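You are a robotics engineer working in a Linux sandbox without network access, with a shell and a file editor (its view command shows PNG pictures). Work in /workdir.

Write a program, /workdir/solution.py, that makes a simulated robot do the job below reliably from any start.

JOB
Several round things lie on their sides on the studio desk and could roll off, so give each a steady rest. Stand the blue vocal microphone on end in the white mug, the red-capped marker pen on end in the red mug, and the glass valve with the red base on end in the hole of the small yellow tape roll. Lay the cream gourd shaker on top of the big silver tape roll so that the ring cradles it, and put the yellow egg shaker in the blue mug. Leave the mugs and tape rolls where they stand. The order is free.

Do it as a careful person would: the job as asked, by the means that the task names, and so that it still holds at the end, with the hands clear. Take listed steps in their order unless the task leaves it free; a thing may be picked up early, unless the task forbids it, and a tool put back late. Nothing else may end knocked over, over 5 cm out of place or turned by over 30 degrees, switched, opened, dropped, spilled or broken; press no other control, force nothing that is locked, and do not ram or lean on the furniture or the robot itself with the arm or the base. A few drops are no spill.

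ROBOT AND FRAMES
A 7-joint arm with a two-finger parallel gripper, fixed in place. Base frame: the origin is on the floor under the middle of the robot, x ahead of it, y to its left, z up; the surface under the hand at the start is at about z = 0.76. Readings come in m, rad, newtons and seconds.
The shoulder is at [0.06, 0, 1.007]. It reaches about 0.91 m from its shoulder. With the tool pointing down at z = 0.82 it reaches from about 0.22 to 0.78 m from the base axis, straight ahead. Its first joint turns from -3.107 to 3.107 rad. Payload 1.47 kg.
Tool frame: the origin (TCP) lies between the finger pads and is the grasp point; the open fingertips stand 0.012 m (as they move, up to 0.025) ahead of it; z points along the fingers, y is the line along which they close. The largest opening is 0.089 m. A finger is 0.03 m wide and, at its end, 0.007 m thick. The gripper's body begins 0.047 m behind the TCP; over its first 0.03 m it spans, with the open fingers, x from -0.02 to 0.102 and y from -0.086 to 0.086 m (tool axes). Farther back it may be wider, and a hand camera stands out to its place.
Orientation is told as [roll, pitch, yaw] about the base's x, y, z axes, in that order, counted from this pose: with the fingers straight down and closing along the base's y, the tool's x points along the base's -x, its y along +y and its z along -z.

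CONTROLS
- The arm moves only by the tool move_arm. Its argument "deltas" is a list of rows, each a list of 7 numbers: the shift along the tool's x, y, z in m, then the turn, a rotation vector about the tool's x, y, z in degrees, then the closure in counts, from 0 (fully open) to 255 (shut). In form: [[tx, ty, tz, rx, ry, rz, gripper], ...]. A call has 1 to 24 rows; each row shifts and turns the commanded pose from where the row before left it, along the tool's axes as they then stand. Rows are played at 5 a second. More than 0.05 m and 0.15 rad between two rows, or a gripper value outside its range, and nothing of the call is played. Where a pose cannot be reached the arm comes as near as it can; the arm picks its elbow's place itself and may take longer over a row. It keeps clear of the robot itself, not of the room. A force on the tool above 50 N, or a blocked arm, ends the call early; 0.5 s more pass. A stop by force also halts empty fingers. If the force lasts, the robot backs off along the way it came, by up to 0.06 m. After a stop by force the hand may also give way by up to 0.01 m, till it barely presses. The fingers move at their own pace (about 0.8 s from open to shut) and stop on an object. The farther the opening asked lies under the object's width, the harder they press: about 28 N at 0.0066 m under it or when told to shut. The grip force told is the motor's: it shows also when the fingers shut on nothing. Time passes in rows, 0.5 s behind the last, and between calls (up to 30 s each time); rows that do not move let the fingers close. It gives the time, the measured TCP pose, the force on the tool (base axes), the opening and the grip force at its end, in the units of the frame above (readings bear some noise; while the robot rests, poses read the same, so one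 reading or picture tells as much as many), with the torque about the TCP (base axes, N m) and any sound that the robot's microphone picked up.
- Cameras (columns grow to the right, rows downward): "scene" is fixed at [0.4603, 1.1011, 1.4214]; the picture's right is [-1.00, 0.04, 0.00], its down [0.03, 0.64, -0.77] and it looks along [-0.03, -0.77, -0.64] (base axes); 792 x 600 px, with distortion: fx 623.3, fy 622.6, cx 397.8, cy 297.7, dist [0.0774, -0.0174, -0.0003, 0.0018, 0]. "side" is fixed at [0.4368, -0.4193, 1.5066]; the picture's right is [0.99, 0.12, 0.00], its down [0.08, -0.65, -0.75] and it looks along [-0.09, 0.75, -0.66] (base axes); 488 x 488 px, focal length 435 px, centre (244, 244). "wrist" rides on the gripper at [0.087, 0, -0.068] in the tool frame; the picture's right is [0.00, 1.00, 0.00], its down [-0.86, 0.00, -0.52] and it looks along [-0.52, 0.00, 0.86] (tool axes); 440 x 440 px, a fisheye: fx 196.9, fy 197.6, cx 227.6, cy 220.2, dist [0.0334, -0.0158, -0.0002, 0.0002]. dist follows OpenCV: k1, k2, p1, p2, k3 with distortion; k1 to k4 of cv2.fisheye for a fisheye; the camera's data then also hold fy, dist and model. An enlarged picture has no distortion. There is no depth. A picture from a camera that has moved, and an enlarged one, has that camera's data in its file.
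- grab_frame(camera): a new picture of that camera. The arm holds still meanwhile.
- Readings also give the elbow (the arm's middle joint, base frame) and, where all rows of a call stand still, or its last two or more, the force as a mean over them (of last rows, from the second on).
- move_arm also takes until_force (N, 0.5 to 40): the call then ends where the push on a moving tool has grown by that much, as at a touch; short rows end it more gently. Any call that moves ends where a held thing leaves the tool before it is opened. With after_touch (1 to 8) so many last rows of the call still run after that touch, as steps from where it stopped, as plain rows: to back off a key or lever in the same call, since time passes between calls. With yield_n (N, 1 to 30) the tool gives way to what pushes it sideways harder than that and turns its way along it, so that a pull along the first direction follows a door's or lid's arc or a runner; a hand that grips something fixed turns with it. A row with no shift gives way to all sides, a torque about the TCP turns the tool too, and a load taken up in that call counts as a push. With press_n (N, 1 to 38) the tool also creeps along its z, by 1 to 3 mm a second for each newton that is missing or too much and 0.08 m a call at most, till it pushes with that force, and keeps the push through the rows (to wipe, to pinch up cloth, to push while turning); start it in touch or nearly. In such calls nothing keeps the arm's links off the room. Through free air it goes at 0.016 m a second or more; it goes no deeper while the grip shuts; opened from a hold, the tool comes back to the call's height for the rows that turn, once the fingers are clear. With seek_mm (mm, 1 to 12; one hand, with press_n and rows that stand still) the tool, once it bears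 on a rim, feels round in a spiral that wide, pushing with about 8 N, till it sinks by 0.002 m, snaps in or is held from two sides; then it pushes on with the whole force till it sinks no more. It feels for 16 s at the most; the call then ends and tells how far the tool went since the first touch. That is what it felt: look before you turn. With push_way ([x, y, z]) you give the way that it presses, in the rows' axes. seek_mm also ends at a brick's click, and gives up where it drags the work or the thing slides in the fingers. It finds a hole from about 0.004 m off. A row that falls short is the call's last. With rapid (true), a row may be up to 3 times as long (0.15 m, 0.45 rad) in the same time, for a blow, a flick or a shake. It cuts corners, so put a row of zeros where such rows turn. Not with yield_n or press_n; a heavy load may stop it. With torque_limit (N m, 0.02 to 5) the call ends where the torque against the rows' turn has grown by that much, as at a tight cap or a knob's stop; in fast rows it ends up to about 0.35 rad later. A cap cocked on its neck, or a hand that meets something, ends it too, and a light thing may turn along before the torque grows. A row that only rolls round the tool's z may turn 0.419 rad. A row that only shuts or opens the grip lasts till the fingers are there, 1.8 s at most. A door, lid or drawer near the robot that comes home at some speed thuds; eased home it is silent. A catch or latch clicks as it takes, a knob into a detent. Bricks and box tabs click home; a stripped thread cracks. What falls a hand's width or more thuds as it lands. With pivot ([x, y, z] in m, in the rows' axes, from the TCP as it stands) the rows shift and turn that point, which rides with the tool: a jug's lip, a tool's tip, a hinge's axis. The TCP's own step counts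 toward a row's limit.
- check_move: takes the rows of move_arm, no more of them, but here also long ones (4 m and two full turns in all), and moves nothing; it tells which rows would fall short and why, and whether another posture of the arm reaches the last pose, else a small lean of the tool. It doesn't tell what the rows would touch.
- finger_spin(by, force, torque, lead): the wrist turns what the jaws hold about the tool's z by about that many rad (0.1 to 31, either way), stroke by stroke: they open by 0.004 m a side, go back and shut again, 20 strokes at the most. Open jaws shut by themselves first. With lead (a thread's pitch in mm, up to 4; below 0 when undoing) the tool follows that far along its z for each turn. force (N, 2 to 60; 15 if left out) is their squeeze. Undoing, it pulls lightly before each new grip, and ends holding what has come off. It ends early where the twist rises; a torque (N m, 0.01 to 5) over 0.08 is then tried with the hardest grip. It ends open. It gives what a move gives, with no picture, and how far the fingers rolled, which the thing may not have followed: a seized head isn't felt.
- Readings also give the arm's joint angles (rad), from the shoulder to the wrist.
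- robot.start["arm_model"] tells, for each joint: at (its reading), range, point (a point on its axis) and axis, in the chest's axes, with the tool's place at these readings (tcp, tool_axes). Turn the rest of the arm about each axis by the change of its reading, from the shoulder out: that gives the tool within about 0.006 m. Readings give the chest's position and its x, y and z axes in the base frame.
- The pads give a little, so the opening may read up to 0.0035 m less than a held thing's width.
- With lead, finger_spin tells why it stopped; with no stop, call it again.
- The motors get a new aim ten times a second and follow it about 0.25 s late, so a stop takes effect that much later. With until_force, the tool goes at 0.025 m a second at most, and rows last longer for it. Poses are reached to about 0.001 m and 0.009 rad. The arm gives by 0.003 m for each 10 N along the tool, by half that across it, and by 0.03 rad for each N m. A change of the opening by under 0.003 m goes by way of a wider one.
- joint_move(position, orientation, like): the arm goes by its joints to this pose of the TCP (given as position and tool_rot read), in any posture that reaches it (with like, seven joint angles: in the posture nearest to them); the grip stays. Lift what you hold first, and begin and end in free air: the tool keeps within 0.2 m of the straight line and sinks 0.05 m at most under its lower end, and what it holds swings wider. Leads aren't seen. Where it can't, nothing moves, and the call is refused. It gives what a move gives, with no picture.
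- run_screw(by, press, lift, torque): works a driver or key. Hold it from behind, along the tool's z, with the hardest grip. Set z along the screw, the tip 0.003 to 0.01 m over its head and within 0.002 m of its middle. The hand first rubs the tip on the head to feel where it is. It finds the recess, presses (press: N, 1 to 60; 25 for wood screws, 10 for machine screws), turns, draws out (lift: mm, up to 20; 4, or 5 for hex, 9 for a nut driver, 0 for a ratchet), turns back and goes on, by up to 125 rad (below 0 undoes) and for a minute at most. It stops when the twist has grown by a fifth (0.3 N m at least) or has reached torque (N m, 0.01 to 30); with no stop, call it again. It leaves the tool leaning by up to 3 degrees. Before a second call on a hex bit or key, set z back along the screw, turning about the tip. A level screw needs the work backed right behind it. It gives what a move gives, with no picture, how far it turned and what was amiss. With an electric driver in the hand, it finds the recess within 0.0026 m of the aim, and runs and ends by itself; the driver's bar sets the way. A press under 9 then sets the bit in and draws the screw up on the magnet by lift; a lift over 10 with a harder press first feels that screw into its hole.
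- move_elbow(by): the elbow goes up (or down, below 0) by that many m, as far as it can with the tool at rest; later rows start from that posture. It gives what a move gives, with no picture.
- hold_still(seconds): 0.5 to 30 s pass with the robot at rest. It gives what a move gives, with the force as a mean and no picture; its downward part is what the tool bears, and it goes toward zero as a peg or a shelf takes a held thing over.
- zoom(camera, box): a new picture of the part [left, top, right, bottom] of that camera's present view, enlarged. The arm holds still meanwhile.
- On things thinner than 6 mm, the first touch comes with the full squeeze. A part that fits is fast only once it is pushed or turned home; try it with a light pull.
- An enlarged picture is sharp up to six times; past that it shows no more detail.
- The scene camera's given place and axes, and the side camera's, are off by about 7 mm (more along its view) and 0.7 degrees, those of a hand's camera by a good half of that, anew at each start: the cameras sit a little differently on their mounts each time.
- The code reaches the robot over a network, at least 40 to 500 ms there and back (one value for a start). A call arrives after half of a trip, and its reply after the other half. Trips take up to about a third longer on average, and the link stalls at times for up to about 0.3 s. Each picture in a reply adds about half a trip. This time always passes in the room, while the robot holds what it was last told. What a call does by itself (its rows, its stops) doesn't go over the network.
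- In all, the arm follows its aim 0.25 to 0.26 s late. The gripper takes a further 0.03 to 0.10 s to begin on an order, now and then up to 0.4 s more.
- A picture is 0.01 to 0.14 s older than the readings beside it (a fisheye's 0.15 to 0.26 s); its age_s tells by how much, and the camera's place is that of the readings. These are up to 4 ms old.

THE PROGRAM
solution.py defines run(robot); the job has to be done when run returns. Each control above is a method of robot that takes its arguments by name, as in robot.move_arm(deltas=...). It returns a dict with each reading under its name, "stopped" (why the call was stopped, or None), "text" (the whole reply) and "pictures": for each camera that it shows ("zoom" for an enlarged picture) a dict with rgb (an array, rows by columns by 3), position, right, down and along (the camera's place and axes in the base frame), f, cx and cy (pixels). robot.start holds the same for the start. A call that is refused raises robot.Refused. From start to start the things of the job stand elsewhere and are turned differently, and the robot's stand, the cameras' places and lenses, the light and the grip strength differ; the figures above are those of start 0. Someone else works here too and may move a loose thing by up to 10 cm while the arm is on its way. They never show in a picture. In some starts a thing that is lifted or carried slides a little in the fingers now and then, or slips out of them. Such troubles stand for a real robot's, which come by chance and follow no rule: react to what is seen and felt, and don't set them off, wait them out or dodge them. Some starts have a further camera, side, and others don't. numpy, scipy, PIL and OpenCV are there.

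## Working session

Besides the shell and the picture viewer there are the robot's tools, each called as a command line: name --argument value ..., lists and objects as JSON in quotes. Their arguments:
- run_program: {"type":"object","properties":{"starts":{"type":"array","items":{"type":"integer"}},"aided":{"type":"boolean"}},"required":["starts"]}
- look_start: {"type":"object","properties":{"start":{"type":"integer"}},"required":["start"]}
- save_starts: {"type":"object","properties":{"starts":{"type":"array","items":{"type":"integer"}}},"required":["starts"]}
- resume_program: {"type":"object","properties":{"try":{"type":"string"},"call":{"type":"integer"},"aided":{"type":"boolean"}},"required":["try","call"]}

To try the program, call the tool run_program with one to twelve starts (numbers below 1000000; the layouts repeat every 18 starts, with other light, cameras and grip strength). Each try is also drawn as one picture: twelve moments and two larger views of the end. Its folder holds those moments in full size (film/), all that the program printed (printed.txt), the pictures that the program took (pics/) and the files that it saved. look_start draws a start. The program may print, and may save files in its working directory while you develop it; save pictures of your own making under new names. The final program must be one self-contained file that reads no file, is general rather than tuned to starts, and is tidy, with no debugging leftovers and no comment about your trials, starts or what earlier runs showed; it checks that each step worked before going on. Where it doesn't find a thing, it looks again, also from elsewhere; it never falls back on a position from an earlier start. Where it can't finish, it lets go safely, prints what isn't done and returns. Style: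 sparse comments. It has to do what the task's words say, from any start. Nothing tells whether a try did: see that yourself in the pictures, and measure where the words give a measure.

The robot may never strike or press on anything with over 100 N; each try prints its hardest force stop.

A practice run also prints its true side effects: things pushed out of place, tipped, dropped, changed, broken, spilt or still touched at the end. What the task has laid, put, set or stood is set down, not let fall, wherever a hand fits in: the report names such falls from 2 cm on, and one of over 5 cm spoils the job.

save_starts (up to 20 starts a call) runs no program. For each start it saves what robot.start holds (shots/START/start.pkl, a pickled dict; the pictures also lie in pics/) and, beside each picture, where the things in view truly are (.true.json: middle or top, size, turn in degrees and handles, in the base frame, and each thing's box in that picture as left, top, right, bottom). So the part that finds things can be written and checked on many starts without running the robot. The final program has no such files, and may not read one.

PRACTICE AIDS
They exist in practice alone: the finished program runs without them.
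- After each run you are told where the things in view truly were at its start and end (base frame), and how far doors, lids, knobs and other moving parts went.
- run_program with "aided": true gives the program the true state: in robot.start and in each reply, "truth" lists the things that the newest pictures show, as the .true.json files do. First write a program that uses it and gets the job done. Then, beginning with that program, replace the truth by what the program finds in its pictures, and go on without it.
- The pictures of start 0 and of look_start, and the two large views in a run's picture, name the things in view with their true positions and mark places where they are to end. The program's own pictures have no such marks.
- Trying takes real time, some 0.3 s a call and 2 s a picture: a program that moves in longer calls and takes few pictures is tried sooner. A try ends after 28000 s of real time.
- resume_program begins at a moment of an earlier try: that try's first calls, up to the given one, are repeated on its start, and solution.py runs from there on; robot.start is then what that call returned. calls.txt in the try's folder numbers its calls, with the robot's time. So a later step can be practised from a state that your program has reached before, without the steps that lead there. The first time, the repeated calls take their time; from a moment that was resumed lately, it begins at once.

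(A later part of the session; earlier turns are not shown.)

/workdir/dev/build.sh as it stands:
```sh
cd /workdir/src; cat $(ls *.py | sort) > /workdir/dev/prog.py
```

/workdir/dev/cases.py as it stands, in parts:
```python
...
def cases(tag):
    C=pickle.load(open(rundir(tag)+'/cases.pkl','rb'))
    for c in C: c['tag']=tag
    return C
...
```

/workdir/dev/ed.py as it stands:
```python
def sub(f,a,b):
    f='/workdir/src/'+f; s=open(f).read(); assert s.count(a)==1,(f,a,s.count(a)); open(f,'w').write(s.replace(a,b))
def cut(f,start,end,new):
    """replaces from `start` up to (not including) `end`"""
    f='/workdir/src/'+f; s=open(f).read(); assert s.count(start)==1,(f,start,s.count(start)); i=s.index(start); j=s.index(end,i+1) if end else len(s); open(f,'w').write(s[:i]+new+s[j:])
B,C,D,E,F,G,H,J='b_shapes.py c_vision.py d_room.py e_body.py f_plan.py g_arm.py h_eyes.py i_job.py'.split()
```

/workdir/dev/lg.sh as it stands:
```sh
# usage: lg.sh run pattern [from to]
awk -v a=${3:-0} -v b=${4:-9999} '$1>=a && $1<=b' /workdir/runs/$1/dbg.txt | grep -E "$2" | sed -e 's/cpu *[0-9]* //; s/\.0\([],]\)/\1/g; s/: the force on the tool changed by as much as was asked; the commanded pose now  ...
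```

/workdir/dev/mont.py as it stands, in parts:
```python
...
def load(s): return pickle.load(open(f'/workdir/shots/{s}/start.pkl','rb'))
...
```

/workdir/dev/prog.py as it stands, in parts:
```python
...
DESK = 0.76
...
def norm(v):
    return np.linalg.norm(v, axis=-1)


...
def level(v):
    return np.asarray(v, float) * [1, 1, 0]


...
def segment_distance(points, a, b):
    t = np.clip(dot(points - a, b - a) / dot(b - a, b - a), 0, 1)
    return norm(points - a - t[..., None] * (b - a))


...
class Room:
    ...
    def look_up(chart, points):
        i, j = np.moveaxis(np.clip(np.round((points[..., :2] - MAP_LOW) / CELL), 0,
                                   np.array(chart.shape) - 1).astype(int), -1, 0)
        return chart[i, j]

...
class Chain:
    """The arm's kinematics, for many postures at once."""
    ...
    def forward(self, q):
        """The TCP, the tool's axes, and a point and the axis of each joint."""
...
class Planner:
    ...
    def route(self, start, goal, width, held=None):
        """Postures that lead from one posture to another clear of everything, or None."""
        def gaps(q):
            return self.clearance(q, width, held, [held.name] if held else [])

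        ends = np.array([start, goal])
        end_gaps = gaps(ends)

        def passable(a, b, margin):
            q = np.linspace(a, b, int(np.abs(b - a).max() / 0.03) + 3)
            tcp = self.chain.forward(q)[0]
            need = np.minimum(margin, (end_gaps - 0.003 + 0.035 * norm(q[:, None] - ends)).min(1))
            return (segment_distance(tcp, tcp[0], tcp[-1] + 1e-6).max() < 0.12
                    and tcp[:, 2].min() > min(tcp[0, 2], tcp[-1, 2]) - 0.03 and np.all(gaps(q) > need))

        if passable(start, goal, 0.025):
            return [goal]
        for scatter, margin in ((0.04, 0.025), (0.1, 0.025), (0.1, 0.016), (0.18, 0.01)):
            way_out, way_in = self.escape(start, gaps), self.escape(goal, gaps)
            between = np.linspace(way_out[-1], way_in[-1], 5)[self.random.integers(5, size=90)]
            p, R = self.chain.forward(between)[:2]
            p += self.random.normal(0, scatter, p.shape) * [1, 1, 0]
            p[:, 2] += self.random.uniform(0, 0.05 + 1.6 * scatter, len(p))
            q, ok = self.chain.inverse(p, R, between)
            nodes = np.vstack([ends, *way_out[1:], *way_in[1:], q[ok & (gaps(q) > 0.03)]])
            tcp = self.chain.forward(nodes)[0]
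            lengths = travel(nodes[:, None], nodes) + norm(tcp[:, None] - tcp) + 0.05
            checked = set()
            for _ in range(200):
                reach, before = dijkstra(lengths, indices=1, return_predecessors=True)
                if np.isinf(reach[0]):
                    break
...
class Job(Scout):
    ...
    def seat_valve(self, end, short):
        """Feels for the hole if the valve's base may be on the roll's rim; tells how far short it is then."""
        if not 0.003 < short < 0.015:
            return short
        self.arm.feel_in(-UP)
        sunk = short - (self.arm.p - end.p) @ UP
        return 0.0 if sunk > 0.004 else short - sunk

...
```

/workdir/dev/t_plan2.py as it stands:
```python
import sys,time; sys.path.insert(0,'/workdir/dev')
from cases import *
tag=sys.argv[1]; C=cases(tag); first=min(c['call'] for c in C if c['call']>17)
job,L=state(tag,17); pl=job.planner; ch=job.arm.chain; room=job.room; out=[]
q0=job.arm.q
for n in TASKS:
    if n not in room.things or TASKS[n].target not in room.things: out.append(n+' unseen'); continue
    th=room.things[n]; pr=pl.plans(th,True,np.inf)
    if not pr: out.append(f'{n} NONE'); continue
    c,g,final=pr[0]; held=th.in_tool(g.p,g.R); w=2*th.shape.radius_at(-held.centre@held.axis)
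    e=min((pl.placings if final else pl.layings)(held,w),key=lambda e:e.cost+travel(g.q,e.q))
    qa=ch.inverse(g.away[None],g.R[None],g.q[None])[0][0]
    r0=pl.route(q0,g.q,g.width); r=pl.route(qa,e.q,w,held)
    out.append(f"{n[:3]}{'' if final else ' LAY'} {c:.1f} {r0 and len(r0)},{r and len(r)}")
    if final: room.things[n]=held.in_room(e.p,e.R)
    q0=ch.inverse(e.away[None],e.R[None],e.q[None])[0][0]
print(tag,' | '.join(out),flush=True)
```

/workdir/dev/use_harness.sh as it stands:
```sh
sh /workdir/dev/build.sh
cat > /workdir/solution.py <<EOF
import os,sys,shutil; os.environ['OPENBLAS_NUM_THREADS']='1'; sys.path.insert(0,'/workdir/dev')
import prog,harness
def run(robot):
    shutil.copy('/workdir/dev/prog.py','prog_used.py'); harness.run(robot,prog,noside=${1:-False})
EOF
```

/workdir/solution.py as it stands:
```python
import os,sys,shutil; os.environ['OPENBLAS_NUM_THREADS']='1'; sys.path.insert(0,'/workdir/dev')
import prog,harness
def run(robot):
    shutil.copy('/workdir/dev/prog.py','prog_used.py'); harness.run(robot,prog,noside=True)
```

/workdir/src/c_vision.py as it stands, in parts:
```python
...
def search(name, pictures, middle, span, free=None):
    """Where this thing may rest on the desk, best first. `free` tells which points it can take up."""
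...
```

run_program --starts '[54,56,57,58,59,62,63,64,69,71]' --aided true

```text
start 54: the program ran to its end; ended at 445 s after 237 calls; force stops 0; side effects: none; picture: runs/020_start54/film.png
truly, at the start (base frame, m): gourd shaker middle [0.591, 0.084, 0.795], turned 128.0 degrees; duct tape middle [0.469, 0.249, 0.784], turned 99.0 degrees; egg shaker middle [0.171, 0.395, 0.781], turned -160.0 degrees; mug middle [0.523, 0.704, 0.807], turned 45.0 degrees; marker pen middle [0.428, 0.603, 0.769], turned 135.0 degrees; mug middle [0.264, 0.35, 0.807], turned 45.0 degrees; vocal microphone middle [0.549, 0.54, 0.784], turned -35.0 degrees; mug middle [0.773, 0.392, 0.807], turned -83.0 degrees; amplifier valve middle [0.342, 0.53, 0.775], turned 99.0 degrees; insulating tape middle [0.551, 0.369, 0.769], turned -34.0 degrees
truly, at the end (base frame, m): gourd shaker middle [0.467, 0.25, 0.842], turned 155.0 degrees; duct tape middle [0.469, 0.249, 0.784], turned 99.0 degrees; egg shaker middle [0.521, 0.687, 0.793], turned -170.0 degrees; mug middle [0.523, 0.704, 0.807], turned 45.0 degrees; marker pen middle [0.254, 0.338, 0.834], turned -159.0 degrees; mug middle [0.264, 0.35, 0.807], turned 45.0 degrees; vocal microphone middle [0.776, 0.409, 0.872], turned 114.0 degrees; mug middle [0.773, 0.392, 0.807], turned -83.0 degrees; amplifier valve middle [0.551, 0.37, 0.807], turned 42.0 degrees; insulating tape middle [0.551, 0.37, 0.769], turned -35.0 degrees
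truly, parts that move: right gooseneck lamp switch turns from 0 (shut) to 38 (open) degrees: 38 at the start, 38 to 38 on the way, 38 at the end; desk writing board slides from 0 (shut) to 320 (open) mm: 0 at the start, 0 to 0 on the way, 0 at the end; keyboard c six key turns from 0 (shut) to 2 (open) degrees: -0 at the start, -0 to -0 on the way, -0 at the end; transport remote save button slides from 0 (shut) to 4 (open) mm: -0 at the start, -0 to -0 on the way, -0 at the end; keyboard b five key turns from 0 (shut) to 2 (open) degrees: -0 at the start, -0 to -0 on the way, -0 at the end; transport remote record button slides from 0 (shut) to 4 (open) mm: -0 at the start, -0 to -0 on the way, -0 at the end; transport remote tempo knob turns from 0 (shut) to 270 (open) degrees: 180 at the start, 180 to 180 on the way, 180 at the end; transport remote play button slides from 0 (shut) to 4 (open) mm: -0 at the start, -0 to -0 on the way, -0 at the end
Trouble: the pen slipped out
Trouble: the microphone slipped out
REFUSED joint_move it found no way there; nothing moved
All five things are at rest.
wall 341s cpu 48s calls 237 rss 213MB

start 56: the program ran to its end; ended at 271 s after 181 calls; force stops 0; side effects: none; picture: runs/020_start56/film.png
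truly, at the start (base frame, m): gourd shaker middle [0.385, -0.373, 0.795], turned -82.0 degrees; duct tape middle [0.416, -0.181, 0.784], turned -96.0 degrees; egg shaker middle [0.523, 0.133, 0.781], turned -67.0 degrees; mug middle [0.873, 0.17, 0.807], turned 0.0 degrees; marker pen middle [0.741, 0.177, 0.769], turned 135.0 degrees; mug middle [0.432, 0.011, 0.807], turned -156.0 degrees; vocal microphone middle [0.811, 0.023, 0.784], turned -105.0 degrees; mug middle [0.773, -0.241, 0.807], turned 157.0 degrees; amplifier valve middle [0.407, 0.162, 0.775], turned 163.0 degrees; insulating tape middle [0.652, -0.089, 0.769], turned -167.0 degrees
truly, at the end (base frame, m): gourd shaker middle [0.415, -0.177, 0.842], turned -60.0 degrees; duct tape middle [0.416, -0.181, 0.784], turned -96.0 degrees; egg shaker middle [0.856, 0.165, 0.788], turned -77.0 degrees; mug middle [0.873, 0.17, 0.807], turned 0.0 degrees; marker pen middle [0.45, 0.019, 0.834], turned -128.0 degrees; mug middle [0.432, 0.011, 0.807], turned -156.0 degrees; vocal microphone middle [0.791, -0.248, 0.872], turned 34.0 degrees; mug middle [0.773, -0.241, 0.807], turned 157.0 degrees; amplifier valve middle [0.65, -0.095, 0.807], turned -1.0 degrees; insulating tape middle [0.652, -0.096, 0.769], turned 175.0 degrees
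truly, parts that move: right gooseneck lamp switch turns from 0 (shut) to 38 (open) degrees: 38 at the start, 38 to 38 on the way, 38 at the end; desk writing board slides from 0 (shut) to 320 (open) mm: 0 at the start, 0 to 0 on the way, 0 at the end; transport remote save button slides from 0 (shut) to 4 (open) mm: -0 at the start, -0 to -0 on the way, -0 at the end; transport remote record button slides from 0 (shut) to 4 (open) mm: -0 at the start, -0 to -0 on the way, -0 at the end; transport remote tempo knob turns from 0 (shut) to 270 (open) degrees: 180 at the start, 180 to 180 on the way, 180 at the end; transport remote play button slides from 0 (shut) to 4 (open) mm: -0 at the start, -0 to -0 on the way, -0 at the end; keyboard c six key turns from 0 (shut) to 2 (open) degrees: -0 at the start, -0 to -0 on the way, -0 at the end; keyboard b five key turns from 0 (shut) to 2 (open) degrees: -0 at the start, -0 to -0 on the way, -0 at the end
All five things are at rest.
wall 256s cpu 33s calls 181 rss 205MB

start 57: the program ran to its end; ended at 237 s after 177 calls; force stops 0; side effects: none; picture: runs/020_start57/film.png
truly, at the start (base frame, m): gourd shaker middle [0.781, 0.052, 0.795], turned -49.0 degrees; duct tape middle [0.427, 0.079, 0.784], turned 14.0 degrees; egg shaker middle [0.196, 0.316, 0.781], turned -39.0 degrees; mug middle [0.478, 0.592, 0.807], turned -49.0 degrees; marker pen middle [0.414, 0.516, 0.769], turned 106.0 degrees; mug middle [0.326, 0.173, 0.807], turned 46.0 degrees; vocal microphone middle [0.616, 0.458, 0.784], turned -25.0 degrees; mug middle [0.742, 0.24, 0.807], turned 42.0 degrees; amplifier valve middle [0.39, 0.361, 0.775], turned 86.0 degrees; insulating tape middle [0.573, 0.275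, 0.769], turned -135.0 degrees
truly, at the end (base frame, m): gourd shaker middle [0.425, 0.08, 0.842], turned -120.0 degrees; duct tape middle [0.427, 0.079, 0.784], turned 14.0 degrees; egg shaker middle [0.462, 0.61, 0.788], turned -34.0 degrees; mug middle [0.477, 0.593, 0.807], turned -48.0 degrees; marker pen middle [0.315, 0.16, 0.834], turned -113.0 degrees; mug middle [0.326, 0.173, 0.807], turned 46.0 degrees; vocal microphone middle [0.726, 0.23, 0.872], turned 42.0 degrees; mug middle [0.742, 0.24, 0.807], turned 42.0 degrees; amplifier valve middle [0.574, 0.274, 0.807], turned 29.0 degrees; insulating tape middle [0.573, 0.275, 0.769], turned -135.0 degrees
truly, parts that move: right gooseneck lamp switch turns from 0 (shut) to 38 (open) degrees: 38 at the start, 38 to 38 on the way, 38 at the end; desk writing board slides from 0 (shut) to 320 (open) mm: 0 at the start, 0 to 0 on the way, 0 at the end; keyboard c six key turns from 0 (shut) to 2 (open) degrees: -0 at the start, -0 to -0 on the way, -0 at the end; transport remote save button slides from 0 (shut) to 4 (open) mm: -0 at the start, -0 to -0 on the way, -0 at the end; keyboard b five key turns from 0 (shut) to 2 (open) degrees: -0 at the start, -0 to -0 on the way, -0 at the end; transport remote record button slides from 0 (shut) to 4 (open) mm: -0 at the start, -0 to -0 on the way, -0 at the end; transport remote tempo knob turns from 0 (shut) to 270 (open) degrees: 180 at the start, 180 to 180 on the way, 180 at the end; transport remote play button slides from 0 (shut) to 4 (open) mm: -0 at the start, -0 to -0 on the way, -0 at the end
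All five things are at rest.
wall 221s cpu 32s calls 177 rss 209MB

start 58: the program ran to its end; ended at 286 s after 208 calls; force stops 0; side effects: none; picture: runs/020_start58/film.png
truly, at the start (base frame, m): gourd shaker middle [0.779, -0.021, 0.795], turned 88.0 degrees; duct tape middle [0.609, 0.047, 0.784], turned 67.0 degrees; egg shaker middle [0.42, 0.194, 0.781], turned -29.0 degrees; mug middle [0.33, 0.396, 0.807], turned 90.0 degrees; marker pen middle [0.273, 0.23, 0.769], turned 91.0 degrees; mug middle [0.452, -0.11, 0.807], turned -172.0 degrees; vocal microphone middle [0.526, 0.312, 0.784], turned -113.0 degrees; mug middle [0.745, 0.345, 0.807], turned -43.0 degrees; amplifier valve middle [0.451, 0.063, 0.775], turned -157.0 degrees; insulating tape middle [0.61, 0.178, 0.769], turned -90.0 degrees
truly, at the end (base frame, m): gourd shaker middle [0.609, 0.052, 0.842], turned 95.0 degrees; duct tape middle [0.609, 0.047, 0.784], turned 67.0 degrees; egg shaker middle [0.339, 0.375, 0.789], turned -5.0 degrees; mug middle [0.329, 0.395, 0.807], turned 91.0 degrees; marker pen middle [0.472, -0.112, 0.834], turned -76.0 degrees; mug middle [0.452, -0.11, 0.807], turned -172.0 degrees; vocal microphone middle [0.73, 0.355, 0.872], turned 162.0 degrees; mug middle [0.745, 0.345, 0.807], turned -43.0 degrees; amplifier valve middle [0.609, 0.178, 0.807], turned 51.0 degrees; insulating tape middle [0.61, 0.178, 0.769], turned -90.0 degrees
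truly, parts that move: keyboard c six key turns from 0 (shut) to 2 (open) degrees: -0 at the start, -0 to -0 on the way, -0 at the end; keyboard b five key turns from 0 (shut) to 2 (open) degrees: -0 at the start, -0 to -0 on the way, -0 at the end; keyboard a five key turns from 0 (shut) to 2 (open) degrees: -0 at the start, -0 to -0 on the way, -0 at the end; keyboard a sharp five key turns from 0 (shut) to 2 (open) degrees: -0 at the start, -0 to -0 on the way, -0 at the end; keyboard g five key turns from 0 (shut) to 2 (open) degrees: -0 at the start, -0 to -0 on the way, -0 at the end; transport remote save button slides from 0 (shut) to 4 (open) mm: -0 at the start, -0 to -0 on the way, -0 at the end; transport remote record button slides from 0 (shut) to 4 (open) mm: -0 at the start, -0 to -0 on the way, -0 at the end; right gooseneck lamp switch turns from 0 (shut) to 38 (open) degrees: 38 at the start, 38 to 38 on the way, 38 at the end
REFUSED joint_move it found no way there; nothing moved
All five things are at rest.
wall 265s cpu 34s calls 208 rss 209MB

start 59: the program ran to its end; ended at 347 s after 184 calls; force stops 0; side effects: none; picture: runs/020_start59/film.png
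truly, at the start (base frame, m): gourd shaker middle [0.648, -0.502, 0.795], turned -107.0 degrees; duct tape middle [0.463, -0.317, 0.784], turned 39.0 degrees; egg shaker middle [0.358, 0.125, 0.781], turned -111.0 degrees; mug middle [0.818, -0.022, 0.807], turned 0.0 degrees; marker pen middle [0.58, 0.043, 0.769], turned 144.0 degrees; mug middle [0.373, -0.146, 0.807], turned 24.0 degrees; vocal microphone middle [0.719, -0.159, 0.784], turned 121.0 degrees; mug middle [0.78, -0.38, 0.807], turned -90.0 degrees; amplifier valve middle [0.501, -0.105, 0.775], turned 161.0 degrees; insulating tape middle [0.6, -0.302, 0.769], turned 180.0 degrees
truly, at the end (base frame, m): gourd shaker middle [0.466, -0.32, 0.842], turned 168.0 degrees; duct tape middle [0.463, -0.317, 0.784], turned 39.0 degrees; egg shaker middle [0.803, -0.021, 0.788], turned -88.0 degrees; mug middle [0.818, -0.023, 0.807], turned 0.0 degrees; marker pen middle [0.356, -0.152, 0.834], turned -117.0 degrees; mug middle [0.373, -0.146, 0.807], turned 24.0 degrees; vocal microphone middle [0.782, -0.364, 0.872], turned 18.0 degrees; mug middle [0.78, -0.38, 0.807], turned -90.0 degrees; amplifier valve middle [0.601, -0.301, 0.807], turned -7.0 degrees; insulating tape middle [0.6, -0.302, 0.769], turned -180.0 degrees
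truly, parts that move: desk writing board slides from 0 (shut) to 320 (open) mm: 0 at the start, 0 to 0 on the way, 0 at the end; transport remote save button slides from 0 (shut) to 4 (open) mm: -0 at the start, -0 to -0 on the way, -0 at the end; keyboard c six key turns from 0 (shut) to 2 (open) degrees: -0 at the start, -0 to -0 on the way, -0 at the end; transport remote record button slides from 0 (shut) to 4 (open) mm: -0 at the start, -0 to -0 on the way, -0 at the end; keyboard b five key turns from 0 (shut) to 2 (open) degrees: -0 at the start, -0 to -0 on the way, -0 at the end; right gooseneck lamp switch turns from 0 (shut) to 38 (open) degrees: 38 at the start, 38 to 38 on the way, 38 at the end; transport remote tempo knob turns from 0 (shut) to 270 (open) degrees: 180 at the start, 180 to 180 on the way, 180 at the end; transport remote play button slides from 0 (shut) to 4 (open) mm: -0 at the start, -0 to -0 on the way, -0 at the end
REFUSED joint_move it found no way there; nothing moved
All five things are at rest.
wall 290s cpu 35s calls 184 rss 212MB

start 62: the program ran to its end; ended at 259 s after 186 calls; force stops 0; side effects: none; picture: runs/020_start62/film.png
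truly, at the start (base frame, m): gourd shaker middle [0.436, -0.443, 0.795], turned -122.0 degrees; duct tape middle [0.46, -0.261, 0.784], turned -108.0 degrees; egg shaker middle [0.354, 0.052, 0.781], turned -69.0 degrees; mug middle [0.818, 0.114, 0.807], turned 0.0 degrees; marker pen middle [0.595, 0.078, 0.769], turned -69.0 degrees; mug middle [0.347, -0.091, 0.807], turned 6.0 degrees; vocal microphone middle [0.755, -0.096, 0.784], turned 167.0 degrees; mug middle [0.759, -0.385, 0.807], turned 36.0 degrees; amplifier valve middle [0.501, 0.003, 0.775], turned -42.0 degrees; insulating tape middle [0.594, -0.212, 0.769], turned -12.0 degrees
truly, at the end (base frame, m): gourd shaker middle [0.464, -0.258, 0.841], turned -130.0 degrees; duct tape middle [0.46, -0.261, 0.784], turned -108.0 degrees; egg shaker middle [0.805, 0.111, 0.788], turned 105.0 degrees; mug middle [0.817, 0.113, 0.807], turned 1.0 degrees; marker pen middle [0.327, -0.093, 0.834], turned -164.0 degrees; mug middle [0.347, -0.091, 0.807], turned 6.0 degrees; vocal microphone middle [0.743, -0.394, 0.872], turned 16.0 degrees; mug middle [0.759, -0.385, 0.807], turned 36.0 degrees; amplifier valve middle [0.594, -0.21, 0.807], turned -4.0 degrees; insulating tape middle [0.594, -0.212, 0.769], turned -12.0 degrees
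truly, parts that move: desk writing board slides from 0 (shut) to 320 (open) mm: 0 at the start, 0 to 0 on the way, 0 at the end; keyboard c six key turns from 0 (shut) to 2 (open) degrees: -0 at the start, -0 to -0 on the way, -0 at the end; keyboard b five key turns from 0 (shut) to 2 (open) degrees: -0 at the start, -0 to -0 on the way, -0 at the end; transport remote save button slides from 0 (shut) to 4 (open) mm: -0 at the start, -0 to -0 on the way, -0 at the end; keyboard a five key turns from 0 (shut) to 2 (open) degrees: -0 at the start, -0 to -0 on the way, -0 at the end; transport remote record button slides from 0 (shut) to 4 (open) mm: -0 at the start, -0 to -0 on the way, -0 at the end; right gooseneck lamp switch turns from 0 (shut) to 38 (open) degrees: 38 at the start, 38 to 38 on the way, 38 at the end; transport remote tempo knob turns from 0 (shut) to 270 (open) degrees: 180 at the start, 180 to 180 on the way, 180 at the end
REFUSED joint_move it found no way there; nothing moved
All five things are at rest.
wall 243s cpu 35s calls 186 rss 208MB

start 63: the program ran to its end; ended at 270 s after 189 calls; force stops 0; side effects: none; picture: runs/020_start63/film.png
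truly, at the start (base frame, m): gourd shaker middle [0.475, 0.133, 0.795], turned 14.0 degrees; duct tape middle [0.567, -0.024, 0.784], turned 138.0 degrees; egg shaker middle [0.27, 0.502, 0.781], turned 89.0 degrees; mug middle [0.542, 0.615, 0.807], turned 45.0 degrees; marker pen middle [0.368, 0.577, 0.769], turned 155.0 degrees; mug middle [0.365, 0.228, 0.807], turned 56.0 degrees; vocal microphone middle [0.628, 0.456, 0.784], turned -147.0 degrees; mug middle [0.769, 0.313, 0.807], turned 78.0 degrees; amplifier valve middle [0.395, 0.396, 0.775], turned -180.0 degrees; insulating tape middle [0.586, 0.262, 0.769], turned -135.0 degrees
truly, at the end (base frame, m): gourd shaker middle [0.569, -0.022, 0.842], turned -132.0 degrees; duct tape middle [0.567, -0.024, 0.784], turned 138.0 degrees; egg shaker middle [0.529, 0.607, 0.788], turned 113.0 degrees; mug middle [0.54, 0.613, 0.807], turned 41.0 degrees; marker pen middle [0.355, 0.216, 0.834], turned -116.0 degrees; mug middle [0.365, 0.228, 0.807], turned 56.0 degrees; vocal microphone middle [0.771, 0.294, 0.872], turned 71.0 degrees; mug middle [0.769, 0.313, 0.807], turned 78.0 degrees; amplifier valve middle [0.587, 0.262, 0.807], turned -43.0 degrees; insulating tape middle [0.586, 0.262, 0.769], turned -135.0 degrees
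truly, parts that move: desk writing board slides from 0 (shut) to 320 (open) mm: 0 at the start, 0 to 0 on the way, 0 at the end; transport remote save button slides from 0 (shut) to 4 (open) mm: -0 at the start, -0 to -0 on the way, -0 at the end; keyboard c six key turns from 0 (shut) to 2 (open) degrees: -0 at the start, -0 to -0 on the way, -0 at the end; transport remote record button slides from 0 (shut) to 4 (open) mm: -0 at the start, -0 to -0 on the way, -0 at the end; keyboard b five key turns from 0 (shut) to 2 (open) degrees: -0 at the start, -0 to -0 on the way, -0 at the end; transport remote tempo knob turns from 0 (shut) to 270 (open) degrees: 180 at the start, 180 to 180 on the way, 180 at the end; right gooseneck lamp switch turns from 0 (shut) to 38 (open) degrees: 38 at the start, 38 to 38 on the way, 38 at the end; transport remote play button slides from 0 (shut) to 4 (open) mm: -0 at the start, -0 to -0 on the way, -0 at the end
REFUSED joint_move it found no way there; nothing moved
All five things are at rest.
wall 257s cpu 38s calls 189 rss 209MB

start 64: the program ran to its end; ended at 233 s after 186 calls; force stops 0; side effects: none; picture: runs/020_start64/film.png
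truly, at the start (base frame, m): gourd shaker middle [0.634, 0.025, 0.795], turned -158.0 degrees; duct tape middle [0.45, 0.126, 0.784], turned -28.0 degrees; egg shaker middle [0.234, 0.473, 0.781], turned -135.0 degrees; mug middle [0.509, 0.694, 0.807], turned 156.0 degrees; marker pen middle [0.356, 0.557, 0.769], turned -108.0 degrees; mug middle [0.253, 0.324, 0.807], turned -68.0 degrees; vocal microphone middle [0.653, 0.547, 0.784], turned -154.0 degrees; mug middle [0.74, 0.363, 0.807], turned 167.0 degrees; amplifier valve middle [0.43, 0.4, 0.775], turned 6.0 degrees; insulating tape middle [0.556, 0.333, 0.769], turned -101.0 degrees
truly, at the end (base frame, m): gourd shaker middle [0.453, 0.13, 0.841], turned -132.0 degrees; duct tape middle [0.45, 0.126, 0.784], turned -28.0 degrees; egg shaker middle [0.534, 0.686, 0.793], turned 157.0 degrees; mug middle [0.509, 0.694, 0.807], turned 155.0 degrees; marker pen middle [0.246, 0.341, 0.834], turned 158.0 degrees; mug middle [0.253, 0.324, 0.807], turned -68.0 degrees; vocal microphone middle [0.761, 0.357, 0.872], turned 90.0 degrees; mug middle [0.74, 0.363, 0.807], turned 167.0 degrees; amplifier valve middle [0.555, 0.333, 0.807], turned 54.0 degrees; insulating tape middle [0.556, 0.333, 0.769], turned -101.0 degrees
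truly, parts that move: keyboard c six key turns from 0 (shut) to 2 (open) degrees: -0 at the start, -0 to -0 on the way, -0 at the end; transport remote save button slides from 0 (shut) to 4 (open) mm: -0 at the start, -0 to -0 on the way, -0 at the end; keyboard b five key turns from 0 (shut) to 2 (open) degrees: -0 at the start, -0 to -0 on the way, -0 at the end; transport remote record button slides from 0 (shut) to 4 (open) mm: -0 at the start, -0 to -0 on the way, -0 at the end; right gooseneck lamp switch turns from 0 (shut) to 38 (open) degrees: 38 at the start, 38 to 38 on the way, 38 at the end; transport remote tempo knob turns from 0 (shut) to 270 (open) degrees: 180 at the start, 180 to 180 on the way, 180 at the end; transport remote play button slides from 0 (shut) to 4 (open) mm: -0 at the start, -0 to -0 on the way, -0 at the end; transport remote stop button slides from 0 (shut) to 4 (open) mm: -0 at the start, -0 to -0 on the way, -0 at the end
All five things are at rest.
wall 226s cpu 33s calls 186 rss 215MB

start 69: the program ran to its end; ended at 289 s after 192 calls; force stops 0; side effects: none; picture: runs/020_start69/film.png
truly, at the start (base frame, m): gourd shaker middle [0.697, 0.011, 0.795], turned 65.0 degrees; duct tape middle [0.489, 0.036, 0.784], turned 115.0 degrees; egg shaker middle [0.251, 0.377, 0.781], turned 95.0 degrees; mug middle [0.551, 0.605, 0.807], turned 45.0 degrees; marker pen middle [0.437, 0.522, 0.769], turned -7.0 degrees; mug middle [0.331, 0.196, 0.807], turned 27.0 degrees; vocal microphone middle [0.557, 0.402, 0.784], turned 145.0 degrees; mug middle [0.783, 0.304, 0.807], turned 106.0 degrees; amplifier valve middle [0.362, 0.337, 0.775], turned -112.0 degrees; insulating tape middle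 [0.595, 0.253, 0.769], turned -135.0 degrees
truly, at the end (base frame, m): gourd shaker middle [0.49, 0.035, 0.842], turned 72.0 degrees; duct tape middle [0.489, 0.036, 0.784], turned 115.0 degrees; egg shaker middle [0.536, 0.595, 0.788], turned 101.0 degrees; mug middle [0.551, 0.606, 0.807], turned 45.0 degrees; marker pen middle [0.316, 0.187, 0.834], turned -100.0 degrees; mug middle [0.331, 0.196, 0.807], turned 27.0 degrees; vocal microphone middle [0.784, 0.288, 0.872], turned 54.0 degrees; mug middle [0.783, 0.304, 0.807], turned 106.0 degrees; amplifier valve middle [0.595, 0.255, 0.807], turned 48.0 degrees; insulating tape middle [0.595, 0.254, 0.769], turned -134.0 degrees
truly, parts that move: keyboard c six key turns from 0 (shut) to 2 (open) degrees: -0 at the start, -0 to -0 on the way, -0 at the end; keyboard b five key turns from 0 (shut) to 2 (open) degrees: -0 at the start, -0 to -0 on the way, -0 at the end; transport remote save button slides from 0 (shut) to 4 (open) mm: -0 at the start, -0 to -0 on the way, -0 at the end; transport remote record button slides from 0 (shut) to 4 (open) mm: -0 at the start, -0 to -0 on the way, -0 at the end; keyboard a sharp five key turns from 0 (shut) to 2 (open) degrees: -0 at the start, -0 to -0 on the way, -0 at the end; keyboard a five key turns from 0 (shut) to 2 (open) degrees: -0 at the start, -0 to -0 on the way, -0 at the end; right gooseneck lamp switch turns from 0 (shut) to 38 (open) degrees: 38 at the start, 38 to 38 on the way, 38 at the end; transport remote tempo knob turns from 0 (shut) to 270 (open) degrees: 180 at the start, 180 to 180 on the way, 180 at the end
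All five things are at rest.
wall 277s cpu 45s calls 192 rss 209MB

start 71: the program ran to its end; ended at 271 s after 183 calls; force stops 0; side effects: none; picture: runs/020_start71/film.png
truly, at the start (base frame, m): gourd shaker middle [0.701, 0.153, 0.795], turned 4.0 degrees; duct tape middle [0.504, -0.001, 0.784], turned 153.0 degrees; egg shaker middle [0.159, 0.401, 0.781], turned -54.0 degrees; mug middle [0.56, 0.587, 0.807], turned 14.0 degrees; marker pen middle [0.401, 0.511, 0.769], turned -10.0 degrees; mug middle [0.314, 0.275, 0.807], turned 16.0 degrees; vocal microphone middle [0.577, 0.416, 0.784], turned -29.0 degrees; mug middle [0.789, 0.33, 0.807], turned 17.0 degrees; amplifier valve middle [0.432, 0.332, 0.775], turned -135.0 degrees; insulating tape middle [0.573, 0.276, 0.769], turned -135.0 degrees
truly, at the end (base frame, m): gourd shaker middle [0.504, -0.003, 0.843], turned 2.0 degrees; duct tape middle [0.504, -0.001, 0.784], turned 153.0 degrees; egg shaker middle [0.533, 0.588, 0.789], turned -62.0 degrees; mug middle [0.56, 0.587, 0.807], turned 14.0 degrees; marker pen middle [0.295, 0.269, 0.834], turned -68.0 degrees; mug middle [0.314, 0.275, 0.807], turned 16.0 degrees; vocal microphone middle [0.769, 0.326, 0.872], turned 66.0 degrees; mug middle [0.789, 0.33, 0.807], turned 17.0 degrees; amplifier valve middle [0.572, 0.276, 0.807], turned 42.0 degrees; insulating tape middle [0.573, 0.277, 0.769], turned -134.0 degrees
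truly, parts that move: right gooseneck lamp switch turns from 0 (shut) to 38 (open) degrees: 38 at the start, 38 to 38 on the way, 38 at the end; desk writing board slides from 0 (shut) to 320 (open) mm: 0 at the start, 0 to 0 on the way, 0 at the end; keyboard c six key turns from 0 (shut) to 2 (open) degrees: -0 at the start, -0 to -0 on the way, -0 at the end; transport remote save button slides from 0 (shut) to 4 (open) mm: -0 at the start, -0 to -0 on the way, -0 at the end; keyboard b five key turns from 0 (shut) to 2 (open) degrees: -0 at the start, -0 to -0 on the way, -0 at the end; transport remote record button slides from 0 (shut) to 4 (open) mm: -0 at the start, -0 to -0 on the way, -0 at the end; transport remote tempo knob turns from 0 (shut) to 270 (open) degrees: 180 at the start, 180 to 180 on the way, 180 at the end; transport remote play button slides from 0 (shut) to 4 (open) mm: -0 at the start, -0 to -0 on the way, -0 at the end
All five things are at rest.
wall 246s cpu 35s calls 183 rss 209MB
```

```bash
cd /workdir; export OPENBLAS_NUM_THREADS=1; sh dev/lg.sh 020_start56 'yellow roll|valve|feel|survey|lower' 0 999 | cut -c1-260; grep -c feel_in runs/01[5-9]*/dbg.txt runs/020*/dbg.txt | grep -v ":0"
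```

```text
 10   12.2s find yellow roll n3 True 0.57 at [657,-89] err[5,0,0]
 10   12.2s find valve n4 True 0.75 at [409,163] err[2,1,0] yaw 72/73 elev -0/tilt0 z[0.76,0.791]
 16   29.6s survey {'scene': [-0.6,1.7,-10,-3.1,-3.2,-5.2],'wrist': [-3,0.4,6.5,-0.3,0.8,-1.5]} lamp [415,-500] 
 37   63.1s lower short -7.3 [0,0.4,0] stopped in row 20
 65  102.3s lower short 5.0 [-0.8,-0.2,-1.1] stopped in row 9
 93  148.8s lower short -1.9 [-0.4,-0.7,1.1] stopped in row 15
124  193.5s lower short -0.8 [0.3,0.2,-1.8] stopped in row 15
135  206.5s choose valve final cost0.0 tilt30 pitch30 s23 w55 [0.7,0.3,0,1.9,-0.3,1.3,-0.4]
138  207.6s find valve n2 True 0.77 at [409,166] err[2,4,0] yaw 72/73 elev -0/tilt0 z[0.76,0.791]
142  215.4s picked valve w31.1 [-12.1,0,24.9]
149  223.1s gauge valve 0.55 [0.55,0] moved [-0.7,-0.4,-0.7] 0.9deg err[0,1,3] yaw 97/-91 elev 89/tilt90 z[0.795,0.89] w31.1
149  223.1s find yellow roll n2 True 0.28 at [653,-88] err[1,1,0]
152  229.6s lower short 3.4 [-0.7,0.8,1.4] stopped in row 11
153  246.8s feel_in 2.3] elbow: [0.2812,0.0561,1.1961] joints allow a turn about the tool's z of: [0.698,-5.411] the tool went since the first touch: [-0.0027,-0.0053,-0.0001] chest position
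162  254.0s at_rest valve n2 True False 0.52 off[-4,5,47] err[-1,11,0] yaw 116/-91 elev 67/tilt90 z[0.76,0.855]
167  257.4s at_rest valve n3 True True 0.65 off[-2,-5,49] err[1,1,2] yaw 82/-91 elev 90/tilt90 z[0.76,0.855]
171  262.4s find yellow roll n2 True 0.53 at [652,-95] err[0,1,0]
178  266.8s at_rest valve n3 True True 0.59 off[-1,-1,48] err[2,-2,1] yaw 125/-91 elev 88/tilt90 z[0.76,0.855]
runs/016_start13/dbg.txt:1
runs/016_start5/dbg.txt:1
runs/017_start12/dbg.txt:3
runs/017_start6/dbg.txt:1
runs/018_start19/dbg.txt:1
runs/020_start54/dbg.txt:1
runs/020_start56/dbg.txt:1
runs/020_start69/dbg.txt:1
runs/020_start71/dbg.txt:1
```

```bash
cd /workdir; export OPENBLAS_NUM_THREADS=1; cat > dev/valves.py <<'E'
import glob,re,sys
for f in sorted(sum((glob.glob(f'/workdir/runs/{r}*/dbg.txt') for r in sys.argv[1:]),[])):
    out=[];on=False
    for l in open(f):
        if 'picked' in l: on='valve' in l
        if not on: continue
        t=l.split()[1] if len(l.split())>1 else ''
        if 'gauge valve' in l: out.append('g'+re.search(r'err(\[.*?\])|notruth',l).group(0)[3:].replace('.0','').replace(' ',''))
        if 'find yellow' in l and (m:=re.search(r'err(\[.*?\])',l)): out.append('r'+m.group(1).replace('.0','').replace(' ',''))
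        if 'lower short' in l: out.append('S'+l.split('lower short ')[1].split()[0]); t0=float(t[:-1])
        if 'feel_in' in l: out.append(f"FEEL{float(t[:-1])-t0:.0f}s"+(re.search(r'touch: (\[.*?\])',l) or [0,'?'])[1].replace(' ','').replace('0.0','.0'))
        if 'let go' in l: on=False; out.append('|')
    print(f.split('/')[-2].replace('start',''),*out)
E
python dev/valves.py 016 017 018 020
```

```text
016_13 g[0,-0,-1] r[1,-0,1] S6.5 FEEL4s[.0006,-.001,-.0077] |
016_2 g[0,0,-1] r[0,1,0] S-1.4 |
016_5 g[0,-1,-1] r[1,-0,0] S7.3 FEEL4s[-.0002,.0003,-.008] |
016_7 g[1,0,0] S1.0 | g[0,-1,-1] r[0,0,0] S-1.4 |
017_10 g[0,0,-2] r[1,1,0] S-1.9 |
017_12 g[9,-14,-4] r[-1,0,0] S7.3 FEEL17s[-.0035,.0041,-.0076] r[-0,1,0] | g[15,-15,19] r[-1,2,0] S19.7 g[7,-12,-11] r[-1,0,0] g[6,-12,-8] r[-1,0,0] S10.8 FEEL17s[.0039,.0031,-.0024] r[5,-16,0] g[6,-12,-7] r[-1,1,0] S11.5 FEEL17s[.0018,-.0048,-.0001] r[-1,0,0] g[8,-1,-14] S17.5 | g[0,-0,-1] r[-1,0,0] S-2.1 |
017_15 g[-1,-1,2] r[-1,-0,0] S1.7 |
017_16 g[-0,-1,-1] r[0,-0,0] S-0.6 |
017_17 g[0,-0,-0] r[-0,-1,0] S-0.9 |
017_32 g[-1,1,0] r[-0,0,0] S-0.7 |
017_4 g[-1,0,-0] r[-1,0,0] S-1.3 |
017_6 g[0,0,3] r[2,2,0] S10.9 FEEL4s[-.0001,-.0006,-.0077] |
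017_8 g[0,-0,-1] r[-0,-0,0] S-1.8 |
017_9 g[0,1,-1] r[1,2,0] S-1.5 |
018_12 g[-1,0,-1] r[-1,0,0] S-0.7 |
018_16 g[0,-1,-1] r[0,-1,0] S-1.1 |
018_19 g[-0,-0,0] r[-1,-0,0] S7.4 FEEL5s? |
018_21 g[0,1,1] r[-0,1,0] S0.4 |
018_29 g[-1,1,0] r[-1,0,1] S0.1 |
018_32 g[-0,0,1] r[-0,0,0] S0.1 |
018_36 g[1,-0,-1] r[1,0,0] S-1.4 |
018_41 g[-0,-1,-0] r[-1,-1,0] S-0.9 |
018_50 g[0,-0,0] r[0,0,0] S-0.4 |
018_6 g[1,1,1] r[1,1,0] S0.1 |
020_54 g[-1,1,1] r[0,0,1] S8.5 FEEL7s[-.0013,.003,-.0076] |
020_56 g[0,1,3] r[1,1,0] S3.4 FEEL17s[-.0027,-.0053,-.0001] |
020_57 g[-1,-0,0] r[0,0,0] S-0.8 |
020_58 g[-1,-0,-1] r[-1,-0,0] S-0.7 |
020_59 g[1,-0,-1] r[1,-1,0] S-0.8 |
020_62 g[0,-1,-0] r[-0,-1,0] S-1.0 |
020_63 g[-1,2,1] r[-0,2,1] S-0.1 |
020_64 g[0,-1,-0] r[0,-0,0] S-0.7 |
020_69 g[0,0,3] r[-1,0,0] S9.7 FEEL6s[.0026,.0012,-.0079] |
020_71 g[-0,-0,1] r[-1,1,0] S9.0 FEEL6s[.0022,-.0008,-.0076] |
```

```bash
cd /workdir; export OPENBLAS_NUM_THREADS=1; python - <<'E'
import sys; sys.path.insert(0,'dev')
from ed import *
sub(J,"if not 0.003 < short < 0.015:","if not 0.0045 <= short < 0.015:")
E
sh dev/build.sh; cat > dev/t_carry.py <<'E'
import sys,pickle,glob,re; sys.path.insert(0,'/workdir/dev')
import numpy as np, prog as P, cv2
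poly=np.array([[0.74, 0.112], [0.042, 0.112], [-0.024, -0.019], [-0.075, -0.144], [-0.2, -0.52],[-0.2,-1.5],[0.74, -1.5]],np.float32)
for f in sorted(sum((glob.glob(f'/workdir/runs/{r}*/cases.pkl') for r in sys.argv[1:]),[])):
    L=pickle.load(open(f.replace('cases','log'),'rb')); C=pickle.load(open(f,'rb')); lamp=C[-1].get('lamp'); ch=P.Chain(L[0][2]); out=[]
    for l in open(f.replace('cases.pkl','dbg.txt')):
        if ' picked ' not in l: continue
        i=int(l.split()[0]); n=l.split('picked ')[1].split()[0]; h=np.array(eval(l[l.index('['):]))/1000; qs=[L[i][2]['joint angles']]
        for k in range(i+1,i+8):
            if L[k][0] not in('joint_move','move_arm'): break
            if not isinstance(L[k][2],str): qs.append(L[k][2]['joint angles'])
        q=np.vstack([np.linspace(a,b,12) for a,b in zip(qs,qs[1:])]); p,R=ch.forward(q)[:2]; c=p+R@h; loc=(c-lamp[0])@lamp[1]
        d=np.array([cv2.pointPolygonTest(poly,(float(x),float(y)),True) for x,y,_ in loc])
        out.append(f"{n[:3]} {d[0]*100:.0f}/{d.min()*100:.0f}/{d[-1]*100:.0f} h{loc[:,2].max()*100:.0f}")
    print(f.split('/')[-2].replace('start',''),' | '.join(out))
E
python dev/t_carry.py 018 020
```

```text
018_12 egg 2/1/16 h15 | gou 16/10/10 h13 | pen 9/5/7 h21 | mic 32/32/36 h26 | val 27/27/30 h11
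018_16 egg 1/-3/3 h15 | gou 11/8/8 h16 | pen 3/3/9 h21 | mic 13/13/36 h25 | val 14/14/36 h11
018_19 egg 15/15/15 h15 | gou 11/2/9 h27 | pen 10/7/7 h20 | mic 29/29/35 h27 | val 23/23/30 h9
018_21 egg 5/5/9 h15 | gou 12/6/6 h14 | pen 13/2/3 h21 | mic 30/30/31 h26 | mic 36/36/36 h5 | val 22/22/24 h11 | val 24/22/30 h11 | mic 36/29/29 h27
018_29 egg 4/3/12 h15 | pen 5/5/11 h21 | mic 23/23/38 h24 | val 15/15/34 h10
018_32 egg 3/3/5 h15 | gou 26/9/9 h12 | pen 12/10/13 h23 | mic 21/21/40 h28 | val 21/21/33 h12
018_36 egg 4/4/11 h15 | gou 13/13/16 h12 | pen 13/6/6 h22 | mic 25/25/37 h26 | val 12/12/30 h11
018_41 egg 1/1/16 h15 | gou 20/16/16 h16 | pen 9/6/6 h21 | mic 30/30/37 h24 | val 20/20/30 h10
018_50 egg 3/3/5 h16 | gou 27/9/9 h12 | pen 12/10/13 h21 | mic 21/21/40 h28 | val 21/21/33 h11
018_6 egg 10/6/13 h15 | gou 16/12/13 h14 | pen 8/8/13 h20 | mic 23/23/32 h28 | val 5/5/35 h10
020_54 egg 5/5/11 h15 | gou 13/12/16 h12 | pen 14/6/7 h21 | mic 24/24/37 h29 | val 12/12/30 h10
020_56 egg 11/7/7 h15 | gou 8/8/11 h13 | pen 6/6/14 h20 | mic 22/22/38 h27 | val 7/7/33 h9
020_57 egg 6/6/9 h15 | gou 12/6/6 h13 | pen 13/3/3 h20 | mic 31/29/29 h26 | val 22/22/30 h9
020_58 egg 16/7/7 h16 | gou 13/13/20 h12 | mic 26/26/40 h22 | val 19/19/33 h9 | pen 2/2/4 h21
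020_59 egg 2/1/16 h15 | gou 20/17/17 h16 | pen 9/6/6 h21 | mic 25/25/37 h26 | val 21/21/30 h10
020_62 egg 5/2/2 h15 | gou 15/15/16 h12 | pen 7/3/3 h22 | mic 23/23/32 h29 | val 15/11/30 h11
020_63 egg 2/2/13 h15 | gou 13/4/9 h14 | pen 3/3/10 h21 | mic 30/30/34 h26 | val 14/14/30 h9
020_64 egg 3/3/8 h15 | gou 12/6/6 h12 | pen 6/6/6 h22 | val 23/20/28 h10 | mic 26/26/38 h25
020_69 egg 6/5/10 h15 | gou 24/7/7 h13 | pen 8/5/5 h21 | mic 25/25/37 h28 | val 16/16/30 h11
020_71 egg 3/2/16 h15 | gou 24/6/6 h18 | pen 12/10/10 h20 | mic 31/31/36 h29 | val 24/24/30 h11
```

```bash
cd /workdir; export OPENBLAS_NUM_THREADS=1; python - <<'E'
import sys; sys.path.insert(0,'dev')
from ed import *
cut(F,"        ends = np.array([start, goal])\n","        if passable(start, goal","""        ends = np.array([start, goal])
        end_gaps = gaps(ends)

        def over_desk(q, border):
            p, R = self.chain.forward(np.vstack([ends, q]))[:2]
            load = level(p + R @ held.centre)
            inland = self.room.look_up(self.room.inland, load)
            need = (inland[:2] - 0.012 + 0.4 * norm(load[:, None] - load[:2])).min(1)
            return np.all(inland >= np.minimum(need, border))

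        def passable(a, b, margin):
            q = np.linspace(a, b, int(np.abs(b - a).max() / 0.03) + 3)
            tcp = self.chain.forward(q)[0]
            need = np.minimum(margin, (end_gaps - 0.003 + 0.035 * norm(q[:, None] - ends)).min(1))
            return (segment_distance(tcp, tcp[0], tcp[-1] + 1e-6).max() < 0.12
                    and tcp[:, 2].min() > min(tcp[0, 2], tcp[-1, 2]) - 0.03
                    and (held is None or over_desk(q, 5 * (margin - 0.011))) and np.all(gaps(q) > need))

""")
sub(F,'"""Postures that lead from one posture to another clear of everything, or None."""','"""Postures that lead from one posture to another clear of everything, with a load over the desk; or None."""')
s=open('dev/t_plan2.py').read()
s=s.replace("r=pl.route(qa,e.q,w,held)\n","t=time.time(); r=pl.route(qa,e.q,w,held); t=time.time()-t\n    qq=np.vstack([np.linspace(a,b,12) for a,b in zip([qa]+r,r)]); p,R=ch.forward(qq)[:2]; cc=p+R@held.centre; inl=room.look_up(room.inland,cc)*100\n")
s=s.replace("{r and len(r)}\")","{r and len(r)} {t:.0f}s in{inl[0]:.0f}/{np.median(inl):.0f}/{inl[-1]:.0f} h{(cc[:,2].max()-DESK)*100:.0f}\")")
open('dev/t_plan2.py','w').write(s)
E
sh dev/build.sh; awk 'length>120' dev/prog.py; ls -d runs/020* | xargs -n1 basename | xargs -P 2 -n1 python dev/t_plan2.py
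```

```text
020_start56 egg 3.2 1,2 0s in12/11/8 h15 | gou 1.2 3,2 0s in5/7/11 h16 | pen 1.2 2,2 0s in7/16/15 h21 | mic 0.7 2,2 0s in23/43/44 h27 | val 0.7 1,2 0s in8/13/34 h10
020_start54 egg 3.6 2,2 0s in5/8/13 h15 | gou 2.6 1,2 0s in13/15/16 h12 | pen 3.2 2,2 0s in14/13/7 h23 | mic 1.0 2,2 0s in27/46/47 h26 | val 1.3 1,2 0s in12/25/30 h10
020_start57 egg 1.4 1,1 0s in6/9/10 h15 | gou 6.5 2,2 0s in13/15/6 h16 | pen 3.2 2,2 0s in14/7/4 h20 | mic 0.6 2,2 0s in31/32/30 h26 | val 0.7 1,2 0s in23/25/30 h9
020_start58 egg 0.1 1,2 0s in22/19/15 h16 | gou 1.0 1,1 0s in13/17/20 h11 | pen 6.4 2,3 1s in7/11/4 h21 | mic 0.5 2,2 0s in33/48/49 h25 | val 0.5 1,2 0s in22/30/33 h11
020_start62 egg 2.4 1,2 0s in6/8/4 h15 | gou 2.1 1,2 0s in14/18/16 h12 | pen 1.2 2,2 0s in8/9/4 h21 | mic 1.0 1,2 0s in24/41/39 h27 | val 1.9 1,2 0s in16/26/30 h11
020_start59 egg 1.8 1,2 0s in2/7/18 h16 | gou 3.9 2,2 0s in21/23/17 h14 | pen 1.3 2,2 0s in11/12/6 h20 | mic 2.3 1,2 0s in32/36/38 h24 | val 0.5 3,2 0s in21/26/30 h10
020_start63 egg 1.8 1,2 0s in4/8/15 h15 | gou 1.0 1,2 1s in13/7/5 h13 | pen 1.3 3,2 0s in6/15/10 h21 | mic 1.7 1,2 1s in32/42/40 h27 | val 0.7 1,2 0s in20/28/30 h11
020_start64 egg 3.3 1,2 0s in4/8/9 h15 | gou 1.8 3,1 0s in12/10/6 h11 | pen 1.7 2,3 0s in7/10/7 h21 | mic 6.2 2,2 0s in28/39/44 h24 | val 0.5 3,2 0s in23/24/28 h11
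020_start71 egg 1.9 1,2 0s in4/8/18 h15 | gou 2.6 2,2 0s in28/10/6 h15 | pen 1.8 2,2 0s in13/11/10 h20 | mic 0.7 2,2 0s in33/45/44 h26 | val 1.4 1,2 0s in24/26/30 h10
020_start69 egg 1.9 1,2 0s in7/11/12 h15 | gou 4.8 2,2 0s in17/14/7 h12 | pen 3.2 2,2 0s in9/15/6 h22 | mic 1.6 1,2 0s in27/44/44 h24 | val 0.5 1,2 0s in17/26/30 h11
```

```bash
cd /workdir; sh dev/use_harness.sh
```

```text
(no output)
```

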